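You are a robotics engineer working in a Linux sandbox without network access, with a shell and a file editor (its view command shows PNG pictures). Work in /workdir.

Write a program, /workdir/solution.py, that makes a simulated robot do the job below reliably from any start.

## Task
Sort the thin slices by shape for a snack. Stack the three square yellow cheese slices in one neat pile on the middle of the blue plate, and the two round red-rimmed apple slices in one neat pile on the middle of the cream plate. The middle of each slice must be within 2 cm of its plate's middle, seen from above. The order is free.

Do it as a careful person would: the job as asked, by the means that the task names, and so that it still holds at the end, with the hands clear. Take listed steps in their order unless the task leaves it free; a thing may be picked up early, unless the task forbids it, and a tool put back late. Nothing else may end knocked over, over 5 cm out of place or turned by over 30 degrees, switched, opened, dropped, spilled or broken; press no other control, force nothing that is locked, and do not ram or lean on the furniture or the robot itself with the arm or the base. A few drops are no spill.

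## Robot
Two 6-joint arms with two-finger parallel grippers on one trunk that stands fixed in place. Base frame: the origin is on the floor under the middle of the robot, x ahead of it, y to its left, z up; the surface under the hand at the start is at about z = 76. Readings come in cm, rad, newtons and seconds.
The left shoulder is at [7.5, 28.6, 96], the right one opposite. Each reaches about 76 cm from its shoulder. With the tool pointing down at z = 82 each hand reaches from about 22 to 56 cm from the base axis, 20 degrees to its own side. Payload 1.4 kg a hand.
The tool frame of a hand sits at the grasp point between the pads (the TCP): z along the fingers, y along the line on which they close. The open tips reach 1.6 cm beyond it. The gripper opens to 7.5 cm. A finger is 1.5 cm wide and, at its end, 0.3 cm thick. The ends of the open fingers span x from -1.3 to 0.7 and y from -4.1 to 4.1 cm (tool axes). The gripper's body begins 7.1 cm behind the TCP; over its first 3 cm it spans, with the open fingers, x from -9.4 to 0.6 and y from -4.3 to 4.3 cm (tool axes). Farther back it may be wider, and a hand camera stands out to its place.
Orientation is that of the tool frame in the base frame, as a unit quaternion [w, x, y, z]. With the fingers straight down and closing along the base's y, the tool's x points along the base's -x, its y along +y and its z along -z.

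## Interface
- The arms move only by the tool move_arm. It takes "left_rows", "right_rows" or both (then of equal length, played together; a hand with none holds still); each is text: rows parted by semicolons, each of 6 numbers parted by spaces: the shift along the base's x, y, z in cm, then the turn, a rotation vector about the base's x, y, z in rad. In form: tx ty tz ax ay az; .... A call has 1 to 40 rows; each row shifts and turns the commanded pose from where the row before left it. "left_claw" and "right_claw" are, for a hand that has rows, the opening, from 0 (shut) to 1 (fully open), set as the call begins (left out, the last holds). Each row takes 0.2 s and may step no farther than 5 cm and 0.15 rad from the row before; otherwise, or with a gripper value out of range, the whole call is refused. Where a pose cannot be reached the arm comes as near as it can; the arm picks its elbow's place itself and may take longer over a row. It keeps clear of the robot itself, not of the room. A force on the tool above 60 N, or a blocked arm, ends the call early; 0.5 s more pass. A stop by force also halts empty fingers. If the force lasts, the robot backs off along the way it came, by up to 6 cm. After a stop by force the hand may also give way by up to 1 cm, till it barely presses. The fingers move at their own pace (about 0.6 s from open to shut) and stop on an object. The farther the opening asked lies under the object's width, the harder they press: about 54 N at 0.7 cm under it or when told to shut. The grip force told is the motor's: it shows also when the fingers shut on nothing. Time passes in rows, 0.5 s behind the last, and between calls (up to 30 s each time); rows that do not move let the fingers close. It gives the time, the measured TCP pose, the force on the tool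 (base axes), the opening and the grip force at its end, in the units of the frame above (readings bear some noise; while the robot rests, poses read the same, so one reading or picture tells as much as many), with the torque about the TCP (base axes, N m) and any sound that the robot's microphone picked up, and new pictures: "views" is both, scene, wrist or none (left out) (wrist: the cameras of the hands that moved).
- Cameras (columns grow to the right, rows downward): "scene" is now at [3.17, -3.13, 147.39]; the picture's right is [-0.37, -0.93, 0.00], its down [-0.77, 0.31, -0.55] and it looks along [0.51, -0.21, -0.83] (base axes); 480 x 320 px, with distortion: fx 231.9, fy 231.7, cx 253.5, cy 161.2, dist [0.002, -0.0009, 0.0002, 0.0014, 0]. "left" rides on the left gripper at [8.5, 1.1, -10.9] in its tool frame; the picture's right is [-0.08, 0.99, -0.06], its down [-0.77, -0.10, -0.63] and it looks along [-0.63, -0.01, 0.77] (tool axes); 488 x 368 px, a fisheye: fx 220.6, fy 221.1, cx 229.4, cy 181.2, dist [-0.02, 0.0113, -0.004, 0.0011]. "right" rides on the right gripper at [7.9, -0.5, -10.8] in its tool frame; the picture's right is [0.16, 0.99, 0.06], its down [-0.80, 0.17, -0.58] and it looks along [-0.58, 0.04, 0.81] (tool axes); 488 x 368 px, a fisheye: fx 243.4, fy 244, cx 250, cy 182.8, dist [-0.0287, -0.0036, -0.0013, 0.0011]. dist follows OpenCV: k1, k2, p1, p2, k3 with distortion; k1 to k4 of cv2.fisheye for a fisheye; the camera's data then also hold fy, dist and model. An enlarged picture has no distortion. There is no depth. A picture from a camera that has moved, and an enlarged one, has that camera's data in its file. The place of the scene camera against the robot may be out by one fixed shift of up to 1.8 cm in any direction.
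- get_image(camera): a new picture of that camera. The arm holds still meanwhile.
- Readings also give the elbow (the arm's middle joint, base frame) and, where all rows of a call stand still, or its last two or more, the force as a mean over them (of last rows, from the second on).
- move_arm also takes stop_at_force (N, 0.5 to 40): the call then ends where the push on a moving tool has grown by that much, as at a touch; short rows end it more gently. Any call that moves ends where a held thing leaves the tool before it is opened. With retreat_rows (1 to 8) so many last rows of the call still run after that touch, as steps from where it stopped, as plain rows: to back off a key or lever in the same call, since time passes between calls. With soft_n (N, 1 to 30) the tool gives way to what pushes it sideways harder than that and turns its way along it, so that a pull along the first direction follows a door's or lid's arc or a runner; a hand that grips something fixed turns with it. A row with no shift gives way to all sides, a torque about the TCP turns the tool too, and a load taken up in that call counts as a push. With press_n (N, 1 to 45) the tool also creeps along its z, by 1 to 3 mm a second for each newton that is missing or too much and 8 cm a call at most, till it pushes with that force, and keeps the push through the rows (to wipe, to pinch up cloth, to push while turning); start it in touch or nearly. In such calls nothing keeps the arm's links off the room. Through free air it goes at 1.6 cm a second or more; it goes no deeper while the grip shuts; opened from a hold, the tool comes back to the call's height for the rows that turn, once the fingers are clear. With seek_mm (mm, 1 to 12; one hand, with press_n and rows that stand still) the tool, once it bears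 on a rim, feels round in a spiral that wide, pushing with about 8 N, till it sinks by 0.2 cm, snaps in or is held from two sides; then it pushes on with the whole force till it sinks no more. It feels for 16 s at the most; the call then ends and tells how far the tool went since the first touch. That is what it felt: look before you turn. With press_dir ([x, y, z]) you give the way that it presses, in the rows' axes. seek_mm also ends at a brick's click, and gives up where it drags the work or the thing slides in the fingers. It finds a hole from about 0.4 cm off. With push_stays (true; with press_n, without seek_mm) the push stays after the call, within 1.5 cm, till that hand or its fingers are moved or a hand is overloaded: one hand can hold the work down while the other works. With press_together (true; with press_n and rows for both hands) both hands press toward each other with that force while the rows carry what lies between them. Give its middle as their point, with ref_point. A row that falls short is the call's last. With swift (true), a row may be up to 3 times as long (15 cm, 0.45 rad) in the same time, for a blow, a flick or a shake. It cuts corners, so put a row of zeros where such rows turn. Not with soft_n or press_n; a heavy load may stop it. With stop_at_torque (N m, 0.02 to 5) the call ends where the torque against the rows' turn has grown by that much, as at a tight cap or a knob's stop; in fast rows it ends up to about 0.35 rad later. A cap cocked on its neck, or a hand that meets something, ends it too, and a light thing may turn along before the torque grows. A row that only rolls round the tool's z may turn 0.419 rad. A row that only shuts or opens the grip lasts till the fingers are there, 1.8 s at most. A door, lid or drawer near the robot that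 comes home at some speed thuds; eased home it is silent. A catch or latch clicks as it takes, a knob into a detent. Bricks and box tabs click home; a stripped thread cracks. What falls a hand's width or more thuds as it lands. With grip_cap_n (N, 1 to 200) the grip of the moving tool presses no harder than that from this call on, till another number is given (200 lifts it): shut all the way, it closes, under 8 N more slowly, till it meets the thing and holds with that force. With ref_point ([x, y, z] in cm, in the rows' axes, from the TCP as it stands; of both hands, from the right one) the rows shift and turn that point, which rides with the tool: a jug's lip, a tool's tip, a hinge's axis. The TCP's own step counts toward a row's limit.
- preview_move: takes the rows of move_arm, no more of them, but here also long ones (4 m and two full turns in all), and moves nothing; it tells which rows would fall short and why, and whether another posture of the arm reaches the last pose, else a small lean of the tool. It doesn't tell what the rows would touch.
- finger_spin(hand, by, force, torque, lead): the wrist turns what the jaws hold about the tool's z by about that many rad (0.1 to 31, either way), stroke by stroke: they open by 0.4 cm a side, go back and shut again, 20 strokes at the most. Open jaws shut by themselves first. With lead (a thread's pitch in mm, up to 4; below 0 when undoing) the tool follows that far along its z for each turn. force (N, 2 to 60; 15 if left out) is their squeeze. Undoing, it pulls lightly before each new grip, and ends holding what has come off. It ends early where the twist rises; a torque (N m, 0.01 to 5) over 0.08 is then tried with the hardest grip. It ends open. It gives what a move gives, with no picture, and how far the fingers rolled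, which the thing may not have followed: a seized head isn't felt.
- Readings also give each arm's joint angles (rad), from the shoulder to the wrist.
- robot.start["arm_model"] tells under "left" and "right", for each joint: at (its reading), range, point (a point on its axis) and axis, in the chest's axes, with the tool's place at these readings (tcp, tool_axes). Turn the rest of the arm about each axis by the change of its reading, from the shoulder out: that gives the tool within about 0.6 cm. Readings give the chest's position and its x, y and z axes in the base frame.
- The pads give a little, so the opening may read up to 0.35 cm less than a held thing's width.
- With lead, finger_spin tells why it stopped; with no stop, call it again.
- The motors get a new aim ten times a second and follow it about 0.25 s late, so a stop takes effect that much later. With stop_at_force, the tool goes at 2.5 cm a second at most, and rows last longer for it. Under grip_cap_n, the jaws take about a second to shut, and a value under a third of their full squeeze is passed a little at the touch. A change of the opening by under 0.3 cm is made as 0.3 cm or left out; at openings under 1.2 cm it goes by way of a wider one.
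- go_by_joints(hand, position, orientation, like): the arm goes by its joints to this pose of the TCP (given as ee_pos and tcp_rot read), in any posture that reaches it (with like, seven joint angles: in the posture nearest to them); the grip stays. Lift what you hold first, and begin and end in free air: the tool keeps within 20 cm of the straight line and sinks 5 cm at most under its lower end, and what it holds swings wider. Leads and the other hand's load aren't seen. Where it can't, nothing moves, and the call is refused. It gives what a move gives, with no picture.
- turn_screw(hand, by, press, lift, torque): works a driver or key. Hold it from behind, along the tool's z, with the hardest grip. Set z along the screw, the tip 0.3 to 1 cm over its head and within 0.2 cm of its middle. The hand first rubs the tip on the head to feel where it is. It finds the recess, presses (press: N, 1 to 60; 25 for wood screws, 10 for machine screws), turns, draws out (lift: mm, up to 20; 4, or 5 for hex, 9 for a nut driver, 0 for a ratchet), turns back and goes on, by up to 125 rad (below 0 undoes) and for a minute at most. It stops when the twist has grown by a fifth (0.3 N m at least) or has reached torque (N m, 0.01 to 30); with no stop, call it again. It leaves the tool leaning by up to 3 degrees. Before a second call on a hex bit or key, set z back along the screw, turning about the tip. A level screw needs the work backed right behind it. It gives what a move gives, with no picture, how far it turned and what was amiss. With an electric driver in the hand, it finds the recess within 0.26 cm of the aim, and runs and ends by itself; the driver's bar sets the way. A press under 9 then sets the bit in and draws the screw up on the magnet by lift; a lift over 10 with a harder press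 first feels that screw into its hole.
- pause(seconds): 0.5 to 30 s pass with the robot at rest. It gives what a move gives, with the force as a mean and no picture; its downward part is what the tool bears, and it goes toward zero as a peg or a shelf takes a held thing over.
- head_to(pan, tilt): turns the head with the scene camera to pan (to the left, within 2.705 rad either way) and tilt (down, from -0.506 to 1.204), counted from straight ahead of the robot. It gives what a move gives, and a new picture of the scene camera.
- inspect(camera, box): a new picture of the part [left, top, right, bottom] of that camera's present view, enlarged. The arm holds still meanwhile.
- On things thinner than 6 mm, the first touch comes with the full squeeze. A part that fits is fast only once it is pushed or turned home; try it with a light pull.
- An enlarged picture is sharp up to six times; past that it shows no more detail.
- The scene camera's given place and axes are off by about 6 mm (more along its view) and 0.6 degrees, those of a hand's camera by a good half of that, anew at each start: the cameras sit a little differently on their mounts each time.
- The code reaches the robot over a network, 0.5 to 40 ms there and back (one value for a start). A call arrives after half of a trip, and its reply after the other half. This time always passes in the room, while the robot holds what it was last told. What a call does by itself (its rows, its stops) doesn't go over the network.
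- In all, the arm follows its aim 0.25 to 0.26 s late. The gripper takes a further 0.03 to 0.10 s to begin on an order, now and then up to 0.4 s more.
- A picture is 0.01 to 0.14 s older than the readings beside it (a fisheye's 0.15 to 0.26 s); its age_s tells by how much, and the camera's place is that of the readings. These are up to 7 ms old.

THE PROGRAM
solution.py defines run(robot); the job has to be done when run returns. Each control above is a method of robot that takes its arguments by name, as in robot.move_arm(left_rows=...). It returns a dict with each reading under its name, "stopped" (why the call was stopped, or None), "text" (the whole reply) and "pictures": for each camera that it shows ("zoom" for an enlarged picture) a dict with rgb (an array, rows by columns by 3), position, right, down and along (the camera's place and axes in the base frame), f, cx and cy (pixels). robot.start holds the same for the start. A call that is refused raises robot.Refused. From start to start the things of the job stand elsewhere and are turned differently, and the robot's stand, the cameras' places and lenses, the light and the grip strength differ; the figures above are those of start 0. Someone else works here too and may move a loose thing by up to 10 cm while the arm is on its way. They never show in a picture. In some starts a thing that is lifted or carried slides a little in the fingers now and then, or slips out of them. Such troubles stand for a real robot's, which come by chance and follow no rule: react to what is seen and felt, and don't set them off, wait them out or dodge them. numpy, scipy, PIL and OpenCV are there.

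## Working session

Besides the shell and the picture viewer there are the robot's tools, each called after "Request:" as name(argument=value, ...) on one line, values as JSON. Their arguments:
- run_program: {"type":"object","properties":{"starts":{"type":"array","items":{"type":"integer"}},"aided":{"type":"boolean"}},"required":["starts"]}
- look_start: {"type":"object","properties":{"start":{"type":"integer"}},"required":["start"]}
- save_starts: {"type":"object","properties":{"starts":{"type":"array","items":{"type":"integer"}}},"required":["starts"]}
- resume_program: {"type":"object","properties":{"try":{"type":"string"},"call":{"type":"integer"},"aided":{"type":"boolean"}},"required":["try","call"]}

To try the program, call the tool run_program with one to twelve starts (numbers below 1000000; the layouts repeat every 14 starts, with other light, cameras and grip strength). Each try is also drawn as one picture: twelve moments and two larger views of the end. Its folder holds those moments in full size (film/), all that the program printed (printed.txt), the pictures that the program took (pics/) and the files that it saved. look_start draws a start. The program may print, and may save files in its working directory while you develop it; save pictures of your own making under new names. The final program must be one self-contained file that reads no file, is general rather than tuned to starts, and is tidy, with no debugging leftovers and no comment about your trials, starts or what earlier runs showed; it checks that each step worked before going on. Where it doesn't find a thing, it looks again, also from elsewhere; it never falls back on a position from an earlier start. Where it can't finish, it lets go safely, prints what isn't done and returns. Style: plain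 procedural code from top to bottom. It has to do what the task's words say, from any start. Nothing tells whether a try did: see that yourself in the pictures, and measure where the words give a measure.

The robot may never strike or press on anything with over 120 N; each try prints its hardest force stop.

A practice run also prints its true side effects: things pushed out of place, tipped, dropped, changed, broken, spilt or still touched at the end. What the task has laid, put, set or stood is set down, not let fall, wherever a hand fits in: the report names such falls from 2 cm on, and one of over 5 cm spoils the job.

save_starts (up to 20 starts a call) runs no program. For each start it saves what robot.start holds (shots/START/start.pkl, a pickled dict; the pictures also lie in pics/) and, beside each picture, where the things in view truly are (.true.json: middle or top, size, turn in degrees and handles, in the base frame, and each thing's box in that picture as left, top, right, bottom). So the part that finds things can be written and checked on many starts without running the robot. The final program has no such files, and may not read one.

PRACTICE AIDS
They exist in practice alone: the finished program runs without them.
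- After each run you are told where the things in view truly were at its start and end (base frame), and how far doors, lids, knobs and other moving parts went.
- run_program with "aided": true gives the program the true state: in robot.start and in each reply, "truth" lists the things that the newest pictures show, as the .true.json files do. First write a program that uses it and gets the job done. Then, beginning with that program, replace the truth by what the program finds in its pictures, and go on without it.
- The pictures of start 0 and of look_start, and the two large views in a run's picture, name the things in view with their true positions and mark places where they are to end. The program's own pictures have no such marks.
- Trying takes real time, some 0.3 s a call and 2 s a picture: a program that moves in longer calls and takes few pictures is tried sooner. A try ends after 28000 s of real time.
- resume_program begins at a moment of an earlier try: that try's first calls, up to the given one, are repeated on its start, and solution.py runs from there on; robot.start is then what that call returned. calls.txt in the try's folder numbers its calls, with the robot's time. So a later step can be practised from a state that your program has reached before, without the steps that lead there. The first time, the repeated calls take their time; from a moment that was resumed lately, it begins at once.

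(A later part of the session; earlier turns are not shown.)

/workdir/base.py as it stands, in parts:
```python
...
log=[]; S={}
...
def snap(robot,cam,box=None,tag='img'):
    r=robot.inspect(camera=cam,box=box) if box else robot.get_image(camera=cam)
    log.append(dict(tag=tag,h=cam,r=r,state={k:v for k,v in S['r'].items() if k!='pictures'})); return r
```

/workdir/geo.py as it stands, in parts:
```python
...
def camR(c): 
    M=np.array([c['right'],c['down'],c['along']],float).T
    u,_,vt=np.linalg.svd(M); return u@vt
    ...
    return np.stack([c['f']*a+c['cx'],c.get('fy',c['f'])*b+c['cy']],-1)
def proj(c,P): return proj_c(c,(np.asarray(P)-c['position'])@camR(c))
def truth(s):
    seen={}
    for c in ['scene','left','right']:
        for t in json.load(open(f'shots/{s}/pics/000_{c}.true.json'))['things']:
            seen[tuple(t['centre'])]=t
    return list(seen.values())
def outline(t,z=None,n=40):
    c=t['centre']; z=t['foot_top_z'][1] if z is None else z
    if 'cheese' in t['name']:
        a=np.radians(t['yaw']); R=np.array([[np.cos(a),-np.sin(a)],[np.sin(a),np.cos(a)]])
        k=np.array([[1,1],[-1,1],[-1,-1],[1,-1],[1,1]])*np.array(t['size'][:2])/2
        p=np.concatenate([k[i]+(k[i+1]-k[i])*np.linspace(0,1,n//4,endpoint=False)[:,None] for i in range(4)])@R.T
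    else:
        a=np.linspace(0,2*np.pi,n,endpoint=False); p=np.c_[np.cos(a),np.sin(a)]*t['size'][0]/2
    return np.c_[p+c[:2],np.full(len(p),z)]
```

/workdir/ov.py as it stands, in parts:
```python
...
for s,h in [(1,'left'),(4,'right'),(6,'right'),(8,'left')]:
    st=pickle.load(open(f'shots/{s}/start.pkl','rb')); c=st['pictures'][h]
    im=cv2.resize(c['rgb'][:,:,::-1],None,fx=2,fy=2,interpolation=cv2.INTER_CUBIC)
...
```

View /workdir/o.png

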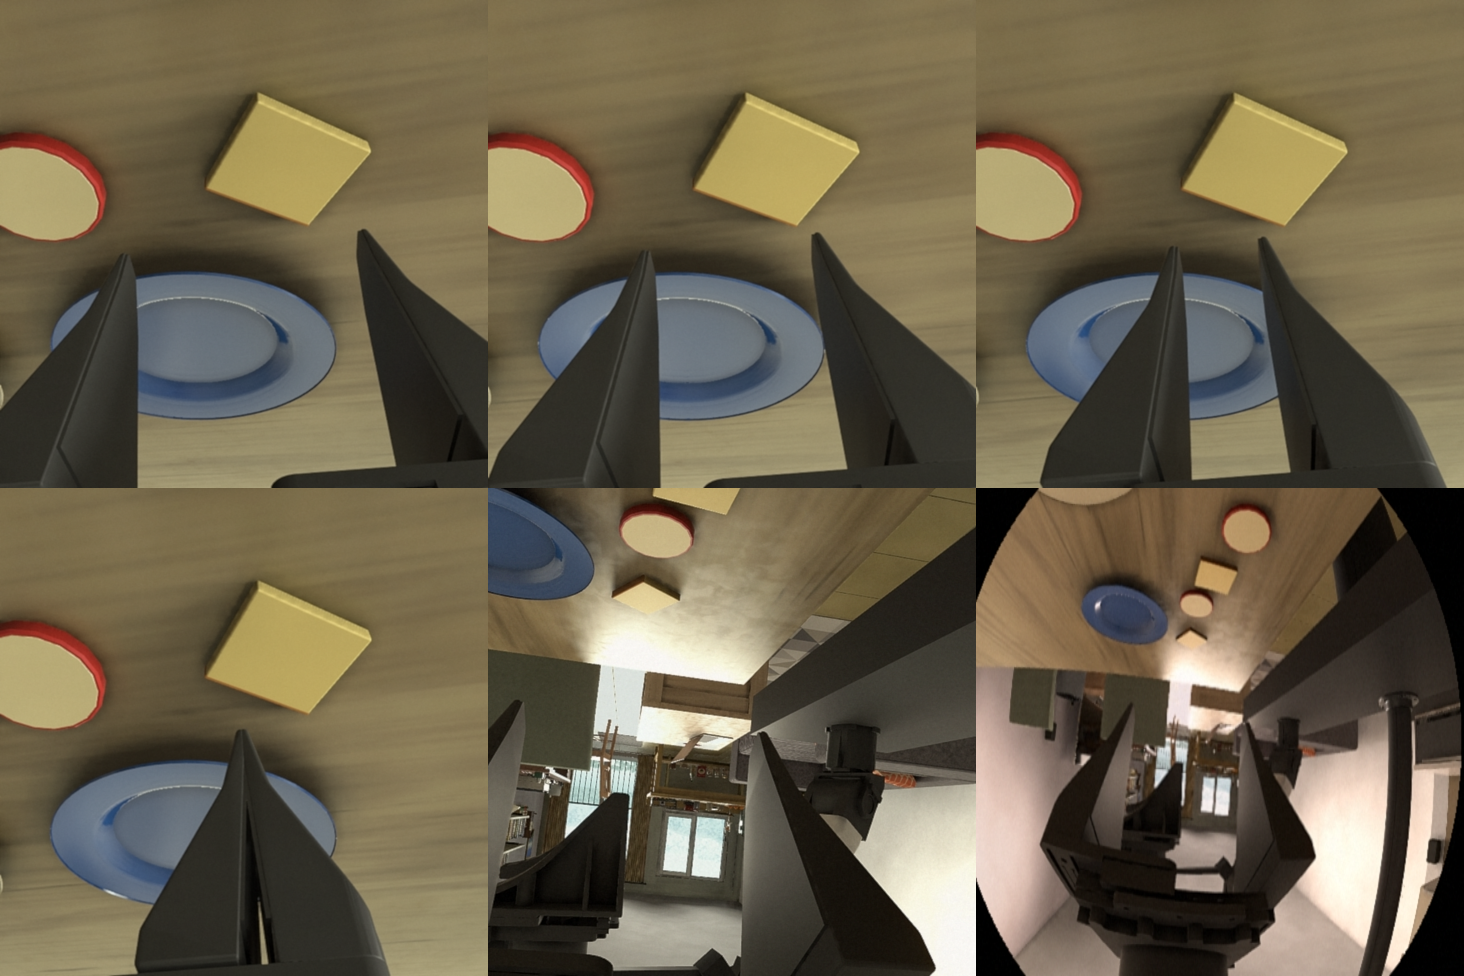

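Request:
save_starts(starts=[14,15,16,17,18,19,20,21,22,23,24,25,26,27,28,29,30,31,32,33])

```text
shots/14: start.pkl, pics/000_scene.true.json, pics/000_right.true.json, pics/000_left.true.json
shots/15: start.pkl, pics/000_scene.true.json, pics/000_right.true.json, pics/000_left.true.json
shots/16: start.pkl, pics/000_scene.true.json, pics/000_right.true.json, pics/000_left.true.json
shots/17: start.pkl, pics/000_scene.true.json, pics/000_right.true.json, pics/000_left.true.json
shots/18: start.pkl, pics/000_scene.true.json, pics/000_right.true.json, pics/000_left.true.json
shots/19: start.pkl, pics/000_scene.true.json, pics/000_right.true.json, pics/000_left.true.json
shots/20: start.pkl, pics/000_scene.true.json, pics/000_right.true.json, pics/000_left.true.json
shots/21: start.pkl, pics/000_scene.true.json, pics/000_right.true.json, pics/000_left.true.json
shots/22: start.pkl, pics/000_scene.true.json, pics/000_right.true.json, pics/000_left.true.json
shots/23: start.pkl, pics/000_scene.true.json, pics/000_right.true.json, pics/000_left.true.json
shots/24: start.pkl, pics/000_scene.true.json, pics/000_right.true.json, pics/000_left.true.json
shots/25: start.pkl, pics/000_scene.true.json, pics/000_right.true.json, pics/000_left.true.json
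shots/26: start.pkl, pics/000_scene.true.json, pics/000_right.true.json, pics/000_left.true.json
shots/27: start.pkl, pics/000_scene.true.json, pics/000_right.true.json, pics/000_left.true.json
shots/28: start.pkl, pics/000_scene.true.json, pics/000_right.true.json, pics/000_left.true.json
shots/29: start.pkl, pics/000_scene.true.json, pics/000_right.true.json, pics/000_left.true.json
shots/30: start.pkl, pics/000_scene.true.json, pics/000_right.true.json, pics/000_left.true.json
shots/31: start.pkl, pics/000_scene.true.json, pics/000_right.true.json, pics/000_left.true.json
shots/32: start.pkl, pics/000_scene.true.json, pics/000_right.true.json, pics/000_left.true.json
shots/33: start.pkl, pics/000_scene.true.json, pics/000_right.true.json, pics/000_left.true.json
```

Request:
save_starts(starts=[34,35,36,37,38,39,40,41,42,43,44,45,46,47,48,49,50,51,52,53])

```text
shots/34: start.pkl, pics/000_scene.true.json, pics/000_right.true.json, pics/000_left.true.json
shots/35: start.pkl, pics/000_scene.true.json, pics/000_right.true.json, pics/000_left.true.json
shots/36: start.pkl, pics/000_scene.true.json, pics/000_right.true.json, pics/000_left.true.json
shots/37: start.pkl, pics/000_scene.true.json, pics/000_right.true.json, pics/000_left.true.json
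shots/38: start.pkl, pics/000_scene.true.json, pics/000_right.true.json, pics/000_left.true.json
shots/39: start.pkl, pics/000_scene.true.json, pics/000_right.true.json, pics/000_left.true.json
shots/40: start.pkl, pics/000_scene.true.json, pics/000_right.true.json, pics/000_left.true.json
shots/41: start.pkl, pics/000_scene.true.json, pics/000_right.true.json, pics/000_left.true.json
shots/42: start.pkl, pics/000_scene.true.json, pics/000_right.true.json, pics/000_left.true.json
shots/43: start.pkl, pics/000_scene.true.json, pics/000_right.true.json, pics/000_left.true.json
shots/44: start.pkl, pics/000_scene.true.json, pics/000_right.true.json, pics/000_left.true.json
shots/45: start.pkl, pics/000_scene.true.json, pics/000_right.true.json, pics/000_left.true.json
shots/46: start.pkl, pics/000_scene.true.json, pics/000_right.true.json, pics/000_left.true.json
shots/47: start.pkl, pics/000_scene.true.json, pics/000_right.true.json, pics/000_left.true.json
shots/48: start.pkl, pics/000_scene.true.json, pics/000_right.true.json, pics/000_left.true.json
shots/49: start.pkl, pics/000_scene.true.json, pics/000_right.true.json, pics/000_left.true.json
shots/50: start.pkl, pics/000_scene.true.json, pics/000_right.true.json, pics/000_left.true.json
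shots/51: start.pkl, pics/000_scene.true.json, pics/000_right.true.json, pics/000_left.true.json
shots/52: start.pkl, pics/000_scene.true.json, pics/000_right.true.json, pics/000_left.true.json
shots/53: start.pkl, pics/000_scene.true.json, pics/000_right.true.json, pics/000_left.true.json
```

Request:
save_starts(starts=[54,55,56,57,58,59,60,61,62,63,64,65,66,67,68,69,70,71,72,73])

```text
shots/54: start.pkl, pics/000_scene.true.json, pics/000_right.true.json, pics/000_left.true.json
shots/55: start.pkl, pics/000_scene.true.json, pics/000_right.true.json, pics/000_left.true.json
shots/56: start.pkl, pics/000_scene.true.json, pics/000_right.true.json, pics/000_left.true.json
shots/57: start.pkl, pics/000_scene.true.json, pics/000_right.true.json, pics/000_left.true.json
shots/58: start.pkl, pics/000_scene.true.json, pics/000_right.true.json, pics/000_left.true.json
shots/59: start.pkl, pics/000_scene.true.json, pics/000_right.true.json, pics/000_left.true.json
shots/60: start.pkl, pics/000_scene.true.json, pics/000_right.true.json, pics/000_left.true.json
shots/61: start.pkl, pics/000_scene.true.json, pics/000_right.true.json, pics/000_left.true.json
shots/62: start.pkl, pics/000_scene.true.json, pics/000_right.true.json, pics/000_left.true.json
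shots/63: start.pkl, pics/000_scene.true.json, pics/000_right.true.json, pics/000_left.true.json
shots/64: start.pkl, pics/000_scene.true.json, pics/000_right.true.json, pics/000_left.true.json
shots/65: start.pkl, pics/000_scene.true.json, pics/000_right.true.json, pics/000_left.true.json
shots/66: start.pkl, pics/000_scene.true.json, pics/000_right.true.json, pics/000_left.true.json
shots/67: start.pkl, pics/000_scene.true.json, pics/000_right.true.json, pics/000_left.true.json
shots/68: start.pkl, pics/000_scene.true.json, pics/000_right.true.json, pics/000_left.true.json
shots/69: start.pkl, pics/000_scene.true.json, pics/000_right.true.json, pics/000_left.true.json
shots/70: start.pkl, pics/000_scene.true.json, pics/000_right.true.json, pics/000_left.true.json
shots/71: start.pkl, pics/000_scene.true.json, pics/000_right.true.json, pics/000_left.true.json
shots/72: start.pkl, pics/000_scene.true.json, pics/000_right.true.json, pics/000_left.true.json
shots/73: start.pkl, pics/000_scene.true.json, pics/000_right.true.json, pics/000_left.true.json
```

```bash
cd /workdir; cat > mont.py <<'E'
from geo import *
ims=[]
for s in range(14,74):
    st=pickle.load(open(f'shots/{s}/start.pkl','rb')); c=st['pictures']['scene']
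    T=truth(s); z=T[0]['foot_top_z'][0]
    xs=np.arange(70,15,-0.35); ys=np.arange(40,-35,-0.35)
    P=np.stack(np.broadcast_arrays(xs[:,None],ys[None,:],z+0.8),-1)
    uv=proj(c,P).astype(np.float32)
    im=cv2.remap(c['rgb'][:,:,::-1].copy(),uv[...,0],uv[...,1],cv2.INTER_CUBIC)
    cv2.putText(im,str(s),(2,12),0,0.45,(0,255,0)); ims.append(im)
ims+= [ims[0]*0]*3
cv2.imwrite('o.png',np.vstack([np.hstack(ims[i*7:i*7+7]) for i in range(9)]))
for s in (0,14,28,42): print(sorted([(t['name'][:5],t['centre'],t['size']) for t in truth(s)]))
E
python3 mont.py
```

```text
[('apple', [25.6, -3.1, 76.4], [6.4, 6.4, 0.9]), ('apple', [34.0, -16.2, 76.4], [6.4, 6.4, 0.9]), ('racle', [33.8, -5.4, 76.4], [5.8, 5.2, 0.8]), ('racle', [34.3, -24.7, 76.4], [5.8, 5.2, 0.8]), ('racle', [34.4, 11.4, 76.4], [5.8, 5.2, 0.8]), ('side ', [49.6, 6.2, 77.1], [19.0, 19.0, 2.2]), ('side ', [50.5, -18.6, 77.1], [19.0, 19.0, 2.2])]
[('apple', [25.6, -3.1, 76.4], [6.4, 6.4, 0.9]), ('apple', [34.0, -16.2, 76.4], [6.4, 6.4, 0.9]), ('racle', [33.8, -5.4, 76.4], [5.8, 5.2, 0.8]), ('racle', [34.3, -24.7, 76.4], [5.8, 5.2, 0.8]), ('racle', [34.4, 11.4, 76.4], [5.8, 5.2, 0.8]), ('side ', [49.6, 6.2, 77.1], [19.0, 19.0, 2.2]), ('side ', [50.5, -18.6, 77.1], [19.0, 19.0, 2.2])]
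[('apple', [25.6, -3.1, 76.4], [6.4, 6.4, 0.9]), ('apple', [34.0, -16.2, 76.4], [6.4, 6.4, 0.9]), ('racle', [33.8, -5.4, 76.4], [5.8, 5.2, 0.8]), ('racle', [34.3, -24.7, 76.4], [5.8, 5.2, 0.8]), ('racle', [34.4, 11.4, 76.4], [5.8, 5.2, 0.8]), ('side ', [49.6, 6.2, 77.1], [19.0, 19.0, 2.2]), ('side ', [50.5, -18.6, 77.1], [19.0, 19.0, 2.2])]
[('apple', [25.6, -3.1, 76.4], [6.4, 6.4, 0.9]), ('apple', [34.0, -16.2, 76.4], [6.4, 6.4, 0.9]), ('racle', [33.8, -5.4, 76.4], [5.8, 5.2, 0.8]), ('racle', [34.3, -24.7, 76.4], [5.8, 5.2, 0.8]), ('racle', [34.4, 11.4, 76.4], [5.8, 5.2, 0.8]), ('side ', [49.6, 6.2, 77.1], [19.0, 19.0, 2.2]), ('side ', [50.5, -18.6, 77.1], [19.0, 19.0, 2.2])]
```

View /workdir/o.png

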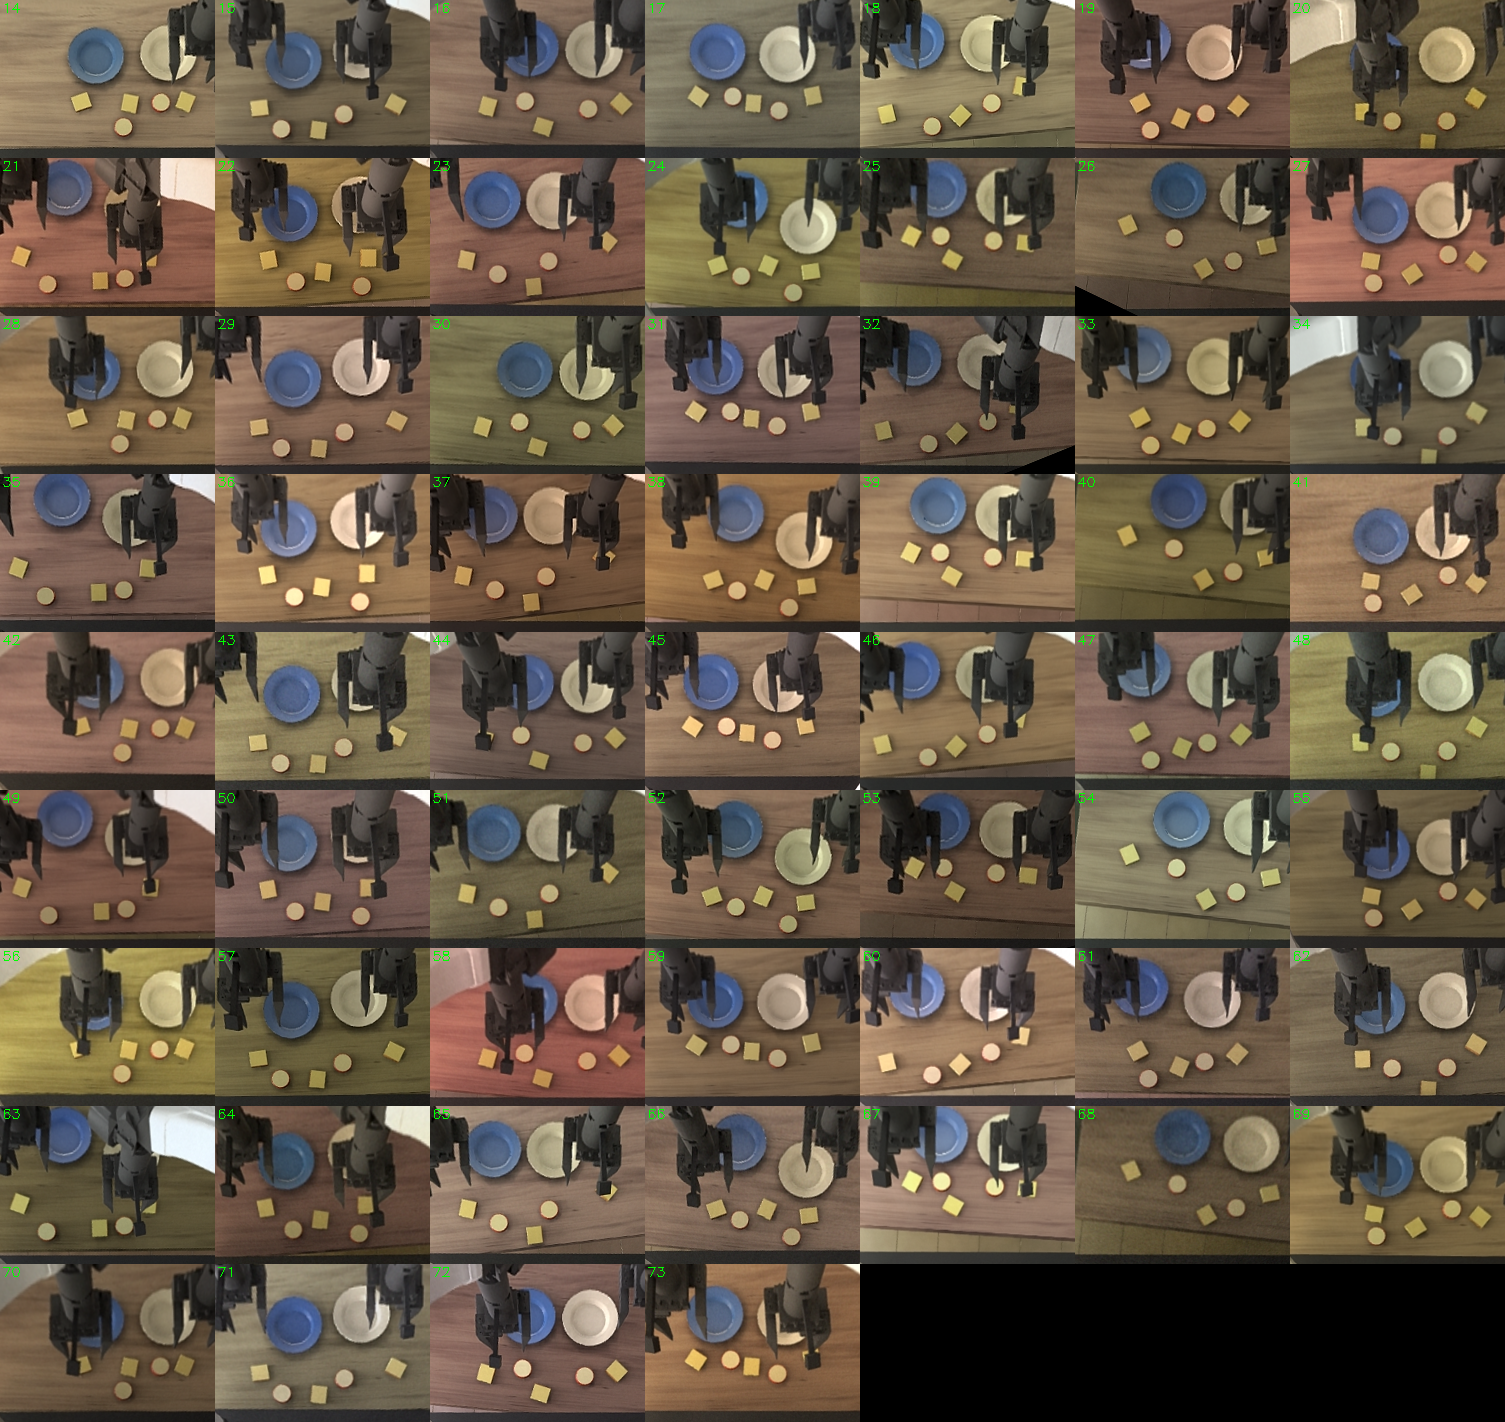

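```bash
cd /workdir; python3 -c "
import cv2,numpy as np,pickle
def crop(f,x,y,w=130,h=90):
    return cv2.resize(cv2.imread(f)[y:y+h,x:x+w],None,fx=4,fy=4,interpolation=cv2.INTER_NEAREST)
a='runs/002_start0/pics/'
ims=[crop(a+'007_left.png',130,55),crop(a+'010_left.png',135,70),crop(a+'011_left.png',130,65),crop(a+'016_left.png',175,25),crop(a+'008_left.png',135,65),crop(a+'011_left.png',125,0)]
cv2.imwrite('o.png',np.vstack([np.hstack(ims[0:3]),np.hstack(ims[3:6])]))
im=cv2.imread(a+'010_left.png')
print(im[78:98,198,::-1].T); print(im[138:152,198,::-1].T)
im=cv2.imread(a+'016_left.png')
print(im[29:48,236,::-1].T); print(im[96:110,236,::-1].T)
"
```

```text
[[106 103 104 118 156 195 214 219 223 233 231 195 191 240 212 201 201 200
  201 201]
 [ 73  70  64  58  61  66  66  64  68  78  85  71  99 179 168 161 162 162
  163 162]
 [ 54  51  45  37  35  35  29  26  29  41  48  32  53 123 105  97  98  98
   99  98]]
[[201 199 199 200 204 206 189 142  98  83  81  83  84  86]
 [161 161 161 161 164 162 138  89  54  50  54  57  59  60]
 [ 99  97  97  97 100 102  88  51  28  31  38  41  42  44]]
[[ 59  52  49  46  48  53  75 117 146 170 189 189 188 189 190 189 188 188
  189]
 [ 41  36  33  28  26  26  39  72  95 120 145 148 147 147 148 147 147 147
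  148]
 [ 30  25  22  15   9   2   5  27  39  54  71  71  69  70  70  69  70  69
   70]]
[[193 193 193 193 193 188 133  96  90  93  94  95  96  98]
 [151 151 151 151 153 149 100  68  64  67  69  68  69  70]
 [ 72  72  71  72  78  86  54  38  43  49  51  51  51  53]]
```

View /workdir/o.png

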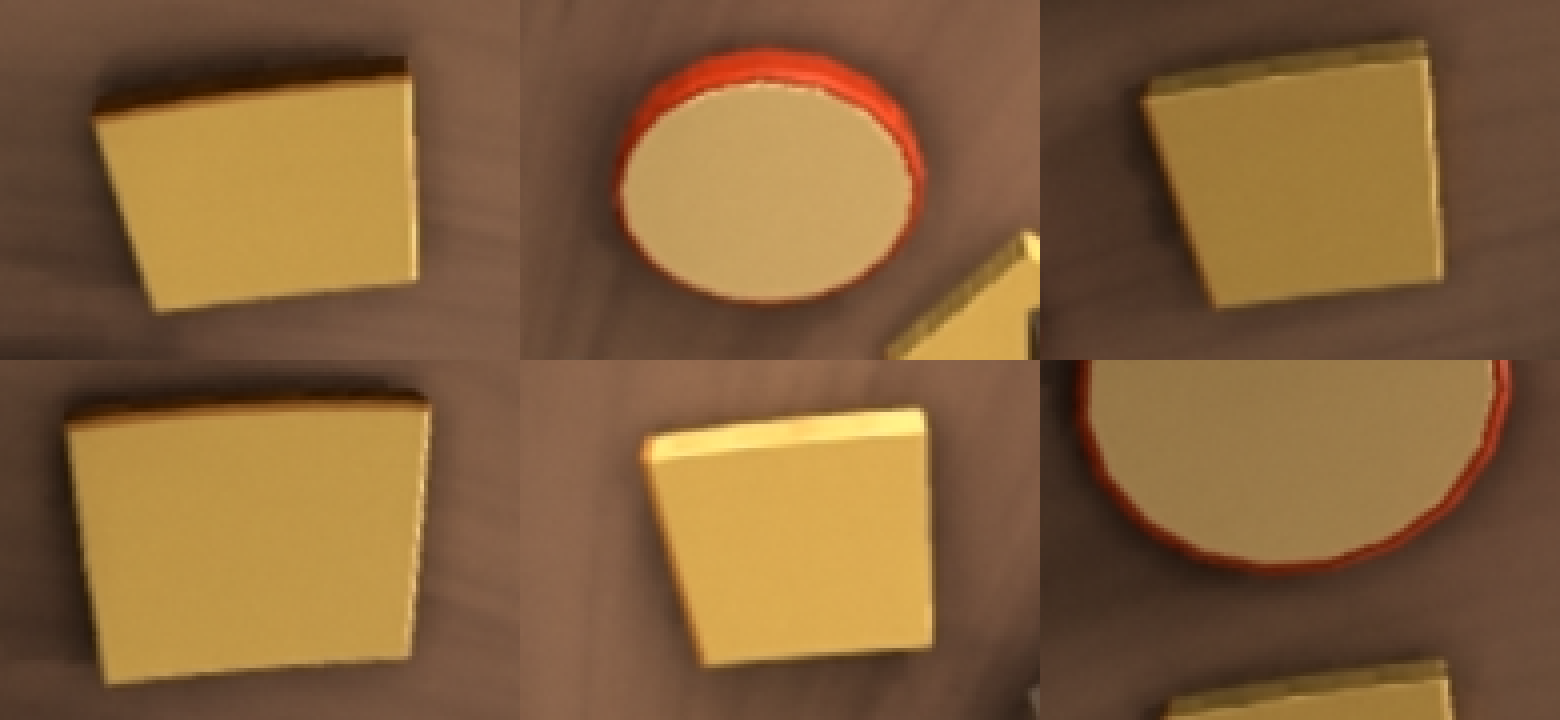

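```bash
cd /workdir; cat > fing.py <<'E'
from geo import *
# warp fingertips on the plane x=0.6 of the tool
ys=np.arange(-6.5,6.5,0.02); zs=np.arange(3.6,-3,-0.02)
P=np.stack(np.broadcast_arrays(0.6,ys[None,:],zs[:,None]),-1)
rows=[]
for s,h in [(1,'left'),(3,'left'),(4,'right'),(6,'right'),(8,'left'),(10,'right'),(21,'left'),(22,'right')]:
    st=pickle.load(open(f'shots/{s}/start.pkl','rb')); c=st['pictures'][h]
    q=st[h+'_tcp_rot']; Rt=Rot.from_quat([*q[1:],q[0]]).as_matrix()
    uv=proj(c,P@Rt.T+st[h+'_ee_pos']).astype(np.float32)
    im=cv2.remap(c['rgb'][:,:,::-1].copy(),uv[...,0],uv[...,1],cv2.INTER_CUBIC)
    for y in (-3.75,3.75): cv2.circle(im,(int((y+6.5)/0.02),int((3.6-1.6)/0.02)),2,(0,0,255),-1)
    rows.append(im)
cv2.imwrite('o.png',np.vstack([np.hstack(rows[i*2:i*2+2]) for i in range(4)]))
E
python3 fing.py
```

```text
(no output)
```

View /workdir/o.png

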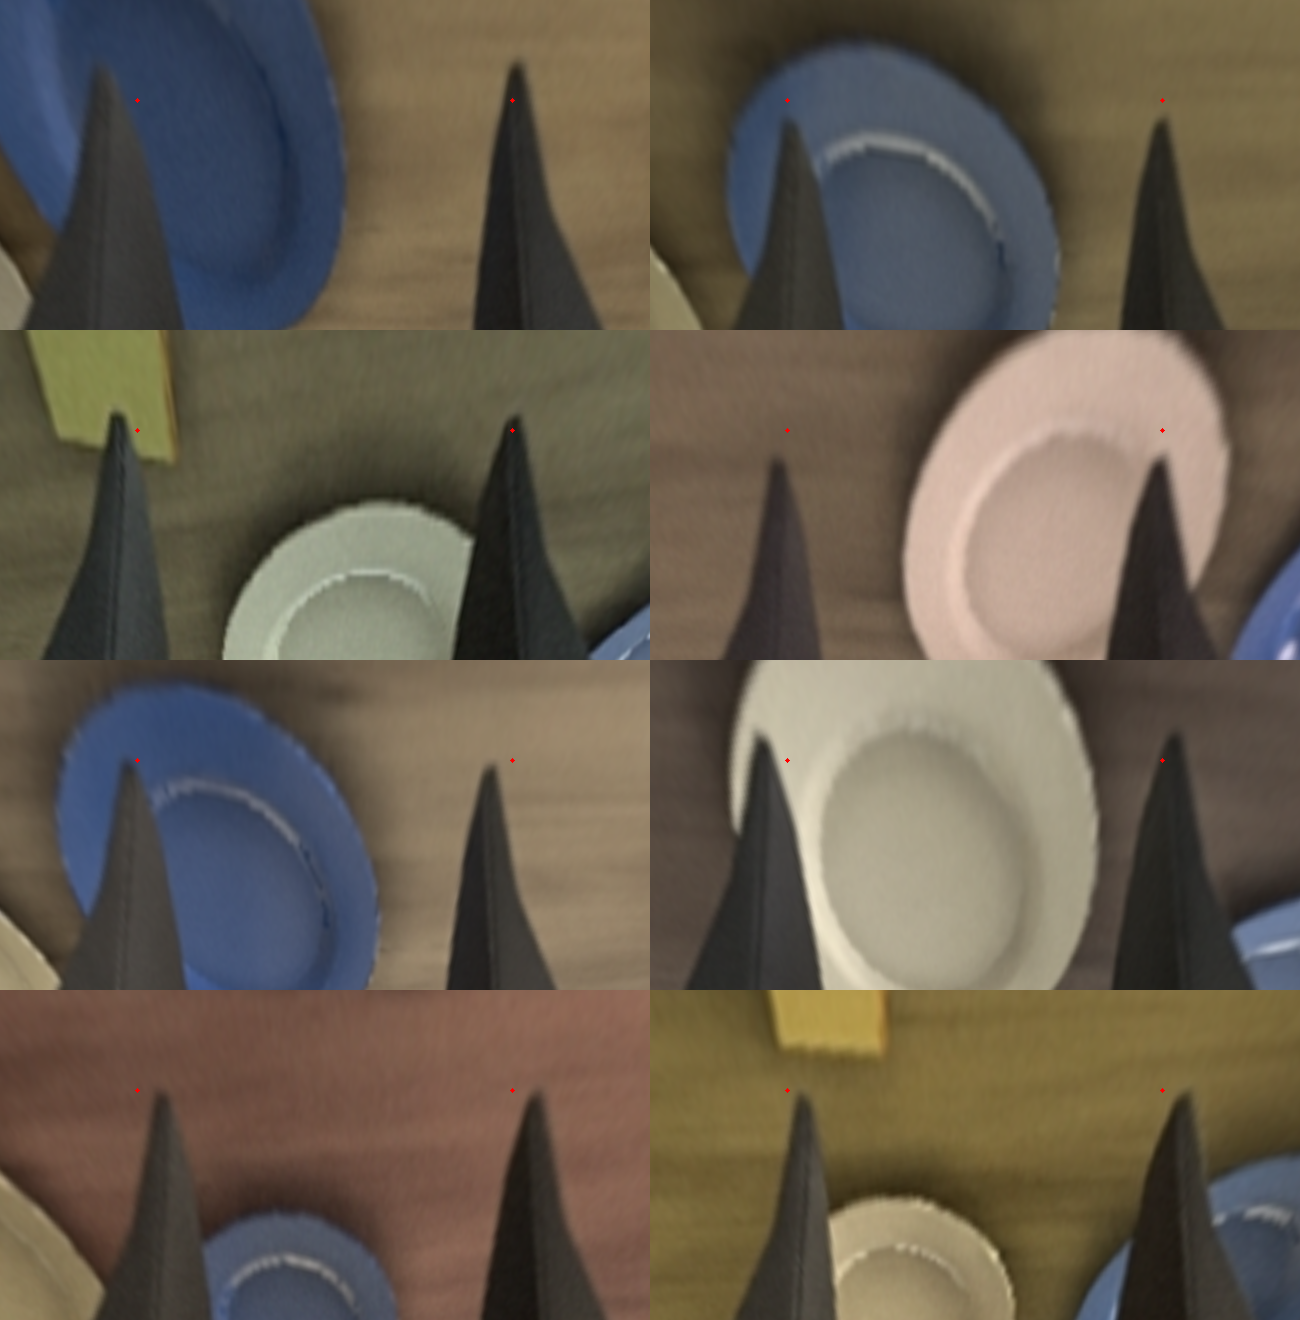

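```bash
cd /workdir; cat > fing2.py <<'E'
from geo import *
from scipy.optimize import least_squares
from scipy.ndimage import gaussian_filter1d
np.set_printoptions(precision=3,suppress=True,linewidth=200)
def toolcam(c,st,h):
    q=st[h+'_tcp_rot']; Rt=Rot.from_quat([*q[1:],q[0]]).as_matrix()
    c=dict(c); c['position']=Rt.T@(c['position']-np.array(st[h+'_ee_pos']))
    for k in('right','down','along'): c[k]=Rt.T@c[k]
    c['w']=st[h+'_width']; c['im']=cv2.GaussianBlur(c['rgb'].astype(np.float32),(0,0),0.7); return c
# shape: xn, zt, yO0, yO1,zO1, yO2, xI1, xI2, yin
th0=np.array([0.6,1.6,0.2,0.65,-1.2,1.3,-0.5,-2.0,0.0])
def chain(th,w):
    xn,zt,y0,y1,z1,y2,x1,x2,yi=th
    V=np.array([[xn,y2,-2.6],[xn,y1,z1],[xn,y0,zt],[xn,yi,zt],[x1,yi,zt],[x2,yi,-1.2]])+[0,w/2,0]
    ns=[6,14,3,6,14]; P=[];T=[]
    for sg in (1,-1):
        for i,n in enumerate(ns):
            a,b=V[i]*[1,sg,1],V[i+1]*[1,sg,1]
            P.append(a+(b-a)*((np.arange(n)+.5)/n)[:,None]); T.append(np.tile(sg*(b-a)/np.linalg.norm(b-a),(n,1)))
    return np.vstack(P),np.vstack(T)
def norms(c,P,T):
    uv=proj(c,P); t=proj(c,P+.01*T)-uv; t/=np.linalg.norm(t,axis=1)[:,None]
    return uv,np.c_[t[:,1],-t[:,0]]
def edges(c,P,T,reach):
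    uv,n=norms(c,P,T); s=np.arange(-reach-1,reach+1.01,0.25)
    g=(uv[:,None]+s[None,:,None]*n[:,None]).astype(np.float32)
    pr=cv2.remap(c['im'],g[...,0],g[...,1],cv2.INTER_CUBIC)
    d=np.linalg.norm(gaussian_filter1d(pr,2,axis=1,order=1),axis=2)[:,4:-4]*4
    k=np.argmax(d*np.exp(-.5*(s[4:-4]/reach)**2),1)
    return uv+s[4:-4][k][:,None]*n,n,d.max(1)
def coarse(c,th):
    P,T=chain(th,c['w']); gx=cv2.Sobel(c['im'],-1,1,0)/8; gy=cv2.Sobel(c['im'],-1,0,1)/8
    uv,n=norms(c,P,T); best=[]
    R=camR(c); sh=np.stack(np.meshgrid(np.arange(-1,1.01,.07),np.arange(-1,1.01,.07),np.arange(-1.8,1.81,.3)),-1).reshape(-1,3)@R.T
    g=proj(c,P[None]+sh[:,None]).astype(np.float32)
    e=np.linalg.norm(cv2.remap(gx,g[...,0],g[...,1],1)*n[:,0,None]+cv2.remap(gy,g[...,0],g[...,1],1)*n[:,1,None],axis=2)
    return sh[np.argmax(np.sqrt(e).mean(1))]
def fit1(c,th,d):
    P,T=chain(th,c['w']); z=c['f']/230
    for reach in (3,2,1.5):
        e,n,st=edges(c,P+d,T,reach*z)
        r=least_squares(lambda d:((proj(c,P+d)-e)*n).sum(1)/z,d,loss='cauchy',f_scale=.5); d=r.x
    return d,(e,n,z),np.mean(abs(r.fun)<.7)
if __name__=='__main__':
    C=[]
    for s in range(74):
        st=pickle.load(open(f'shots/{s}/start.pkl','rb'))
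        for h in('left','right'): C.append(toolcam(st['pictures'][h],st,h))
    L=pickle.load(open('runs/003_start3/log.pkl','rb'))
    Z=[toolcam(l['r']['pictures']['zoom'],l['state'],l['h']) for l in L if l['tag']=='fz']
    th=th0.copy()
    D=[coarse(c,th) for c in C]; DZ=[coarse(Z[0],th),coarse(Z[4],th)]
    for it in range(5):
        F=[fit1(c,th,d) for c,d in zip(C,D)]; D=np.array([f[0] for f in F])
        FZ=[fit1(c,th,DZ[i//4]) for i,c in enumerate(Z) ]
        use=[0,1,2,4,5,6]
        def res(x):
            t=np.r_[th[:2],x[:7]]
            return np.concatenate([((proj(Z[i],chain(t,Z[i]['w'])[0]+x[7:].reshape(2,3)[i//4])-FZ[i][1][0])*FZ[i][1][1]).sum(1) for i in use])
        r=least_squares(res,np.r_[th[2:],np.ravel(DZ)],loss='cauchy',f_scale=.7)
        th=np.r_[th[:2],r.x[:7]]; DZ=r.x[7:].reshape(2,3)
        print(th,'rms',np.median(abs(r.fun)),'mean',D.mean(0),'sd',D.std(0),'inl',np.percentile([f[2] for f in F],[0,5,50]),DZ.ravel())
    Rc=camR(C[0]); print('cam-axes sd',(D@Rc).std(0),(D@Rc).min(0),(D@Rc).max(0),'L',D[0::2].mean(0),'R',D[1::2].mean(0))
    print([f[0] for f in FZ]); print(D[6],D[7])
    ims=[]
    for i in (0,2,4):
        im=cv2.resize(Z[i]['rgb'][200:400,:,::-1],None,fx=3,fy=3,interpolation=cv2.INTER_CUBIC)
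        for p in proj(Z[i],chain(th,Z[i]['w'])[0]+DZ[i//4])-[0,200]: cv2.circle(im,tuple(np.round((p+.5)*3-.5).astype(int)),1,(0,255,0),-1)
        ims.append(im[:420])
    cv2.imwrite('o.png',np.vstack(ims))
E
python3 fing2.py
```

```text
[ 0.6    1.6    0.242  0.722 -1.104  1.351 -0.587 -2.496 -0.005] rms 0.42359396411344236 mean [ 0.132 -0.023  0.023] sd [0.336 0.22  0.411] inl [0.64  0.663 0.733] [-0.407  0.034  0.178 -0.137 -0.16  -0.22 ]
[ 0.6    1.6    0.263  0.744 -1.112  1.361 -0.655 -2.678 -0.001] rms 0.45584164943644423 mean [ 0.078 -0.02  -0.037] sd [0.336 0.221 0.413] inl [0.802 0.876 0.977] [-0.422  0.032  0.154 -0.176 -0.155 -0.183]
[ 0.6    1.6    0.259  0.742 -1.109  1.356 -0.676 -2.721 -0.003] rms 0.4214114657615603 mean [ 0.074 -0.019 -0.071] sd [0.336 0.221 0.412] inl [0.791 0.919 0.988] [-0.406  0.033  0.127 -0.159 -0.155 -0.207]
[ 0.6    1.6    0.259  0.744 -1.123  1.356 -0.693 -2.723 -0.002] rms 0.4155804930568283 mean [ 0.083 -0.019 -0.091] sd [0.336 0.221 0.412] inl [0.767 0.907 0.988] [-0.403  0.033  0.126 -0.159 -0.156 -0.207]
[ 0.6    1.6    0.259  0.745 -1.124  1.357 -0.69  -2.719 -0.002] rms 0.42248461548076266 mean [ 0.085 -0.019 -0.092] sd [0.336 0.221 0.412] inl [0.837 0.907 0.988] [-0.405  0.032  0.127 -0.161 -0.156 -0.204]
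cam-axes sd [0.221 0.23  0.479] [-0.55  -0.61  -1.893] [0.484 0.713 1.198] L [ 0.058 -0.023 -0.148] R [ 0.111 -0.015 -0.036]
[array([-0.413,  0.055,  0.123]), array([-0.425,  0.023,  0.177]), array([-0.369,  0.026,  0.062]), array([-1.703, -0.037,  1.643]), array([-0.148, -0.15 , -0.174]), array([-0.189, -0.162, -0.175]), array([-0.112, -0.16 , -0.315]), array([-1.11 , -0.092,  0.843])]
[-0.37   0.004  0.121] [-0.146 -0.189 -0.209]
```

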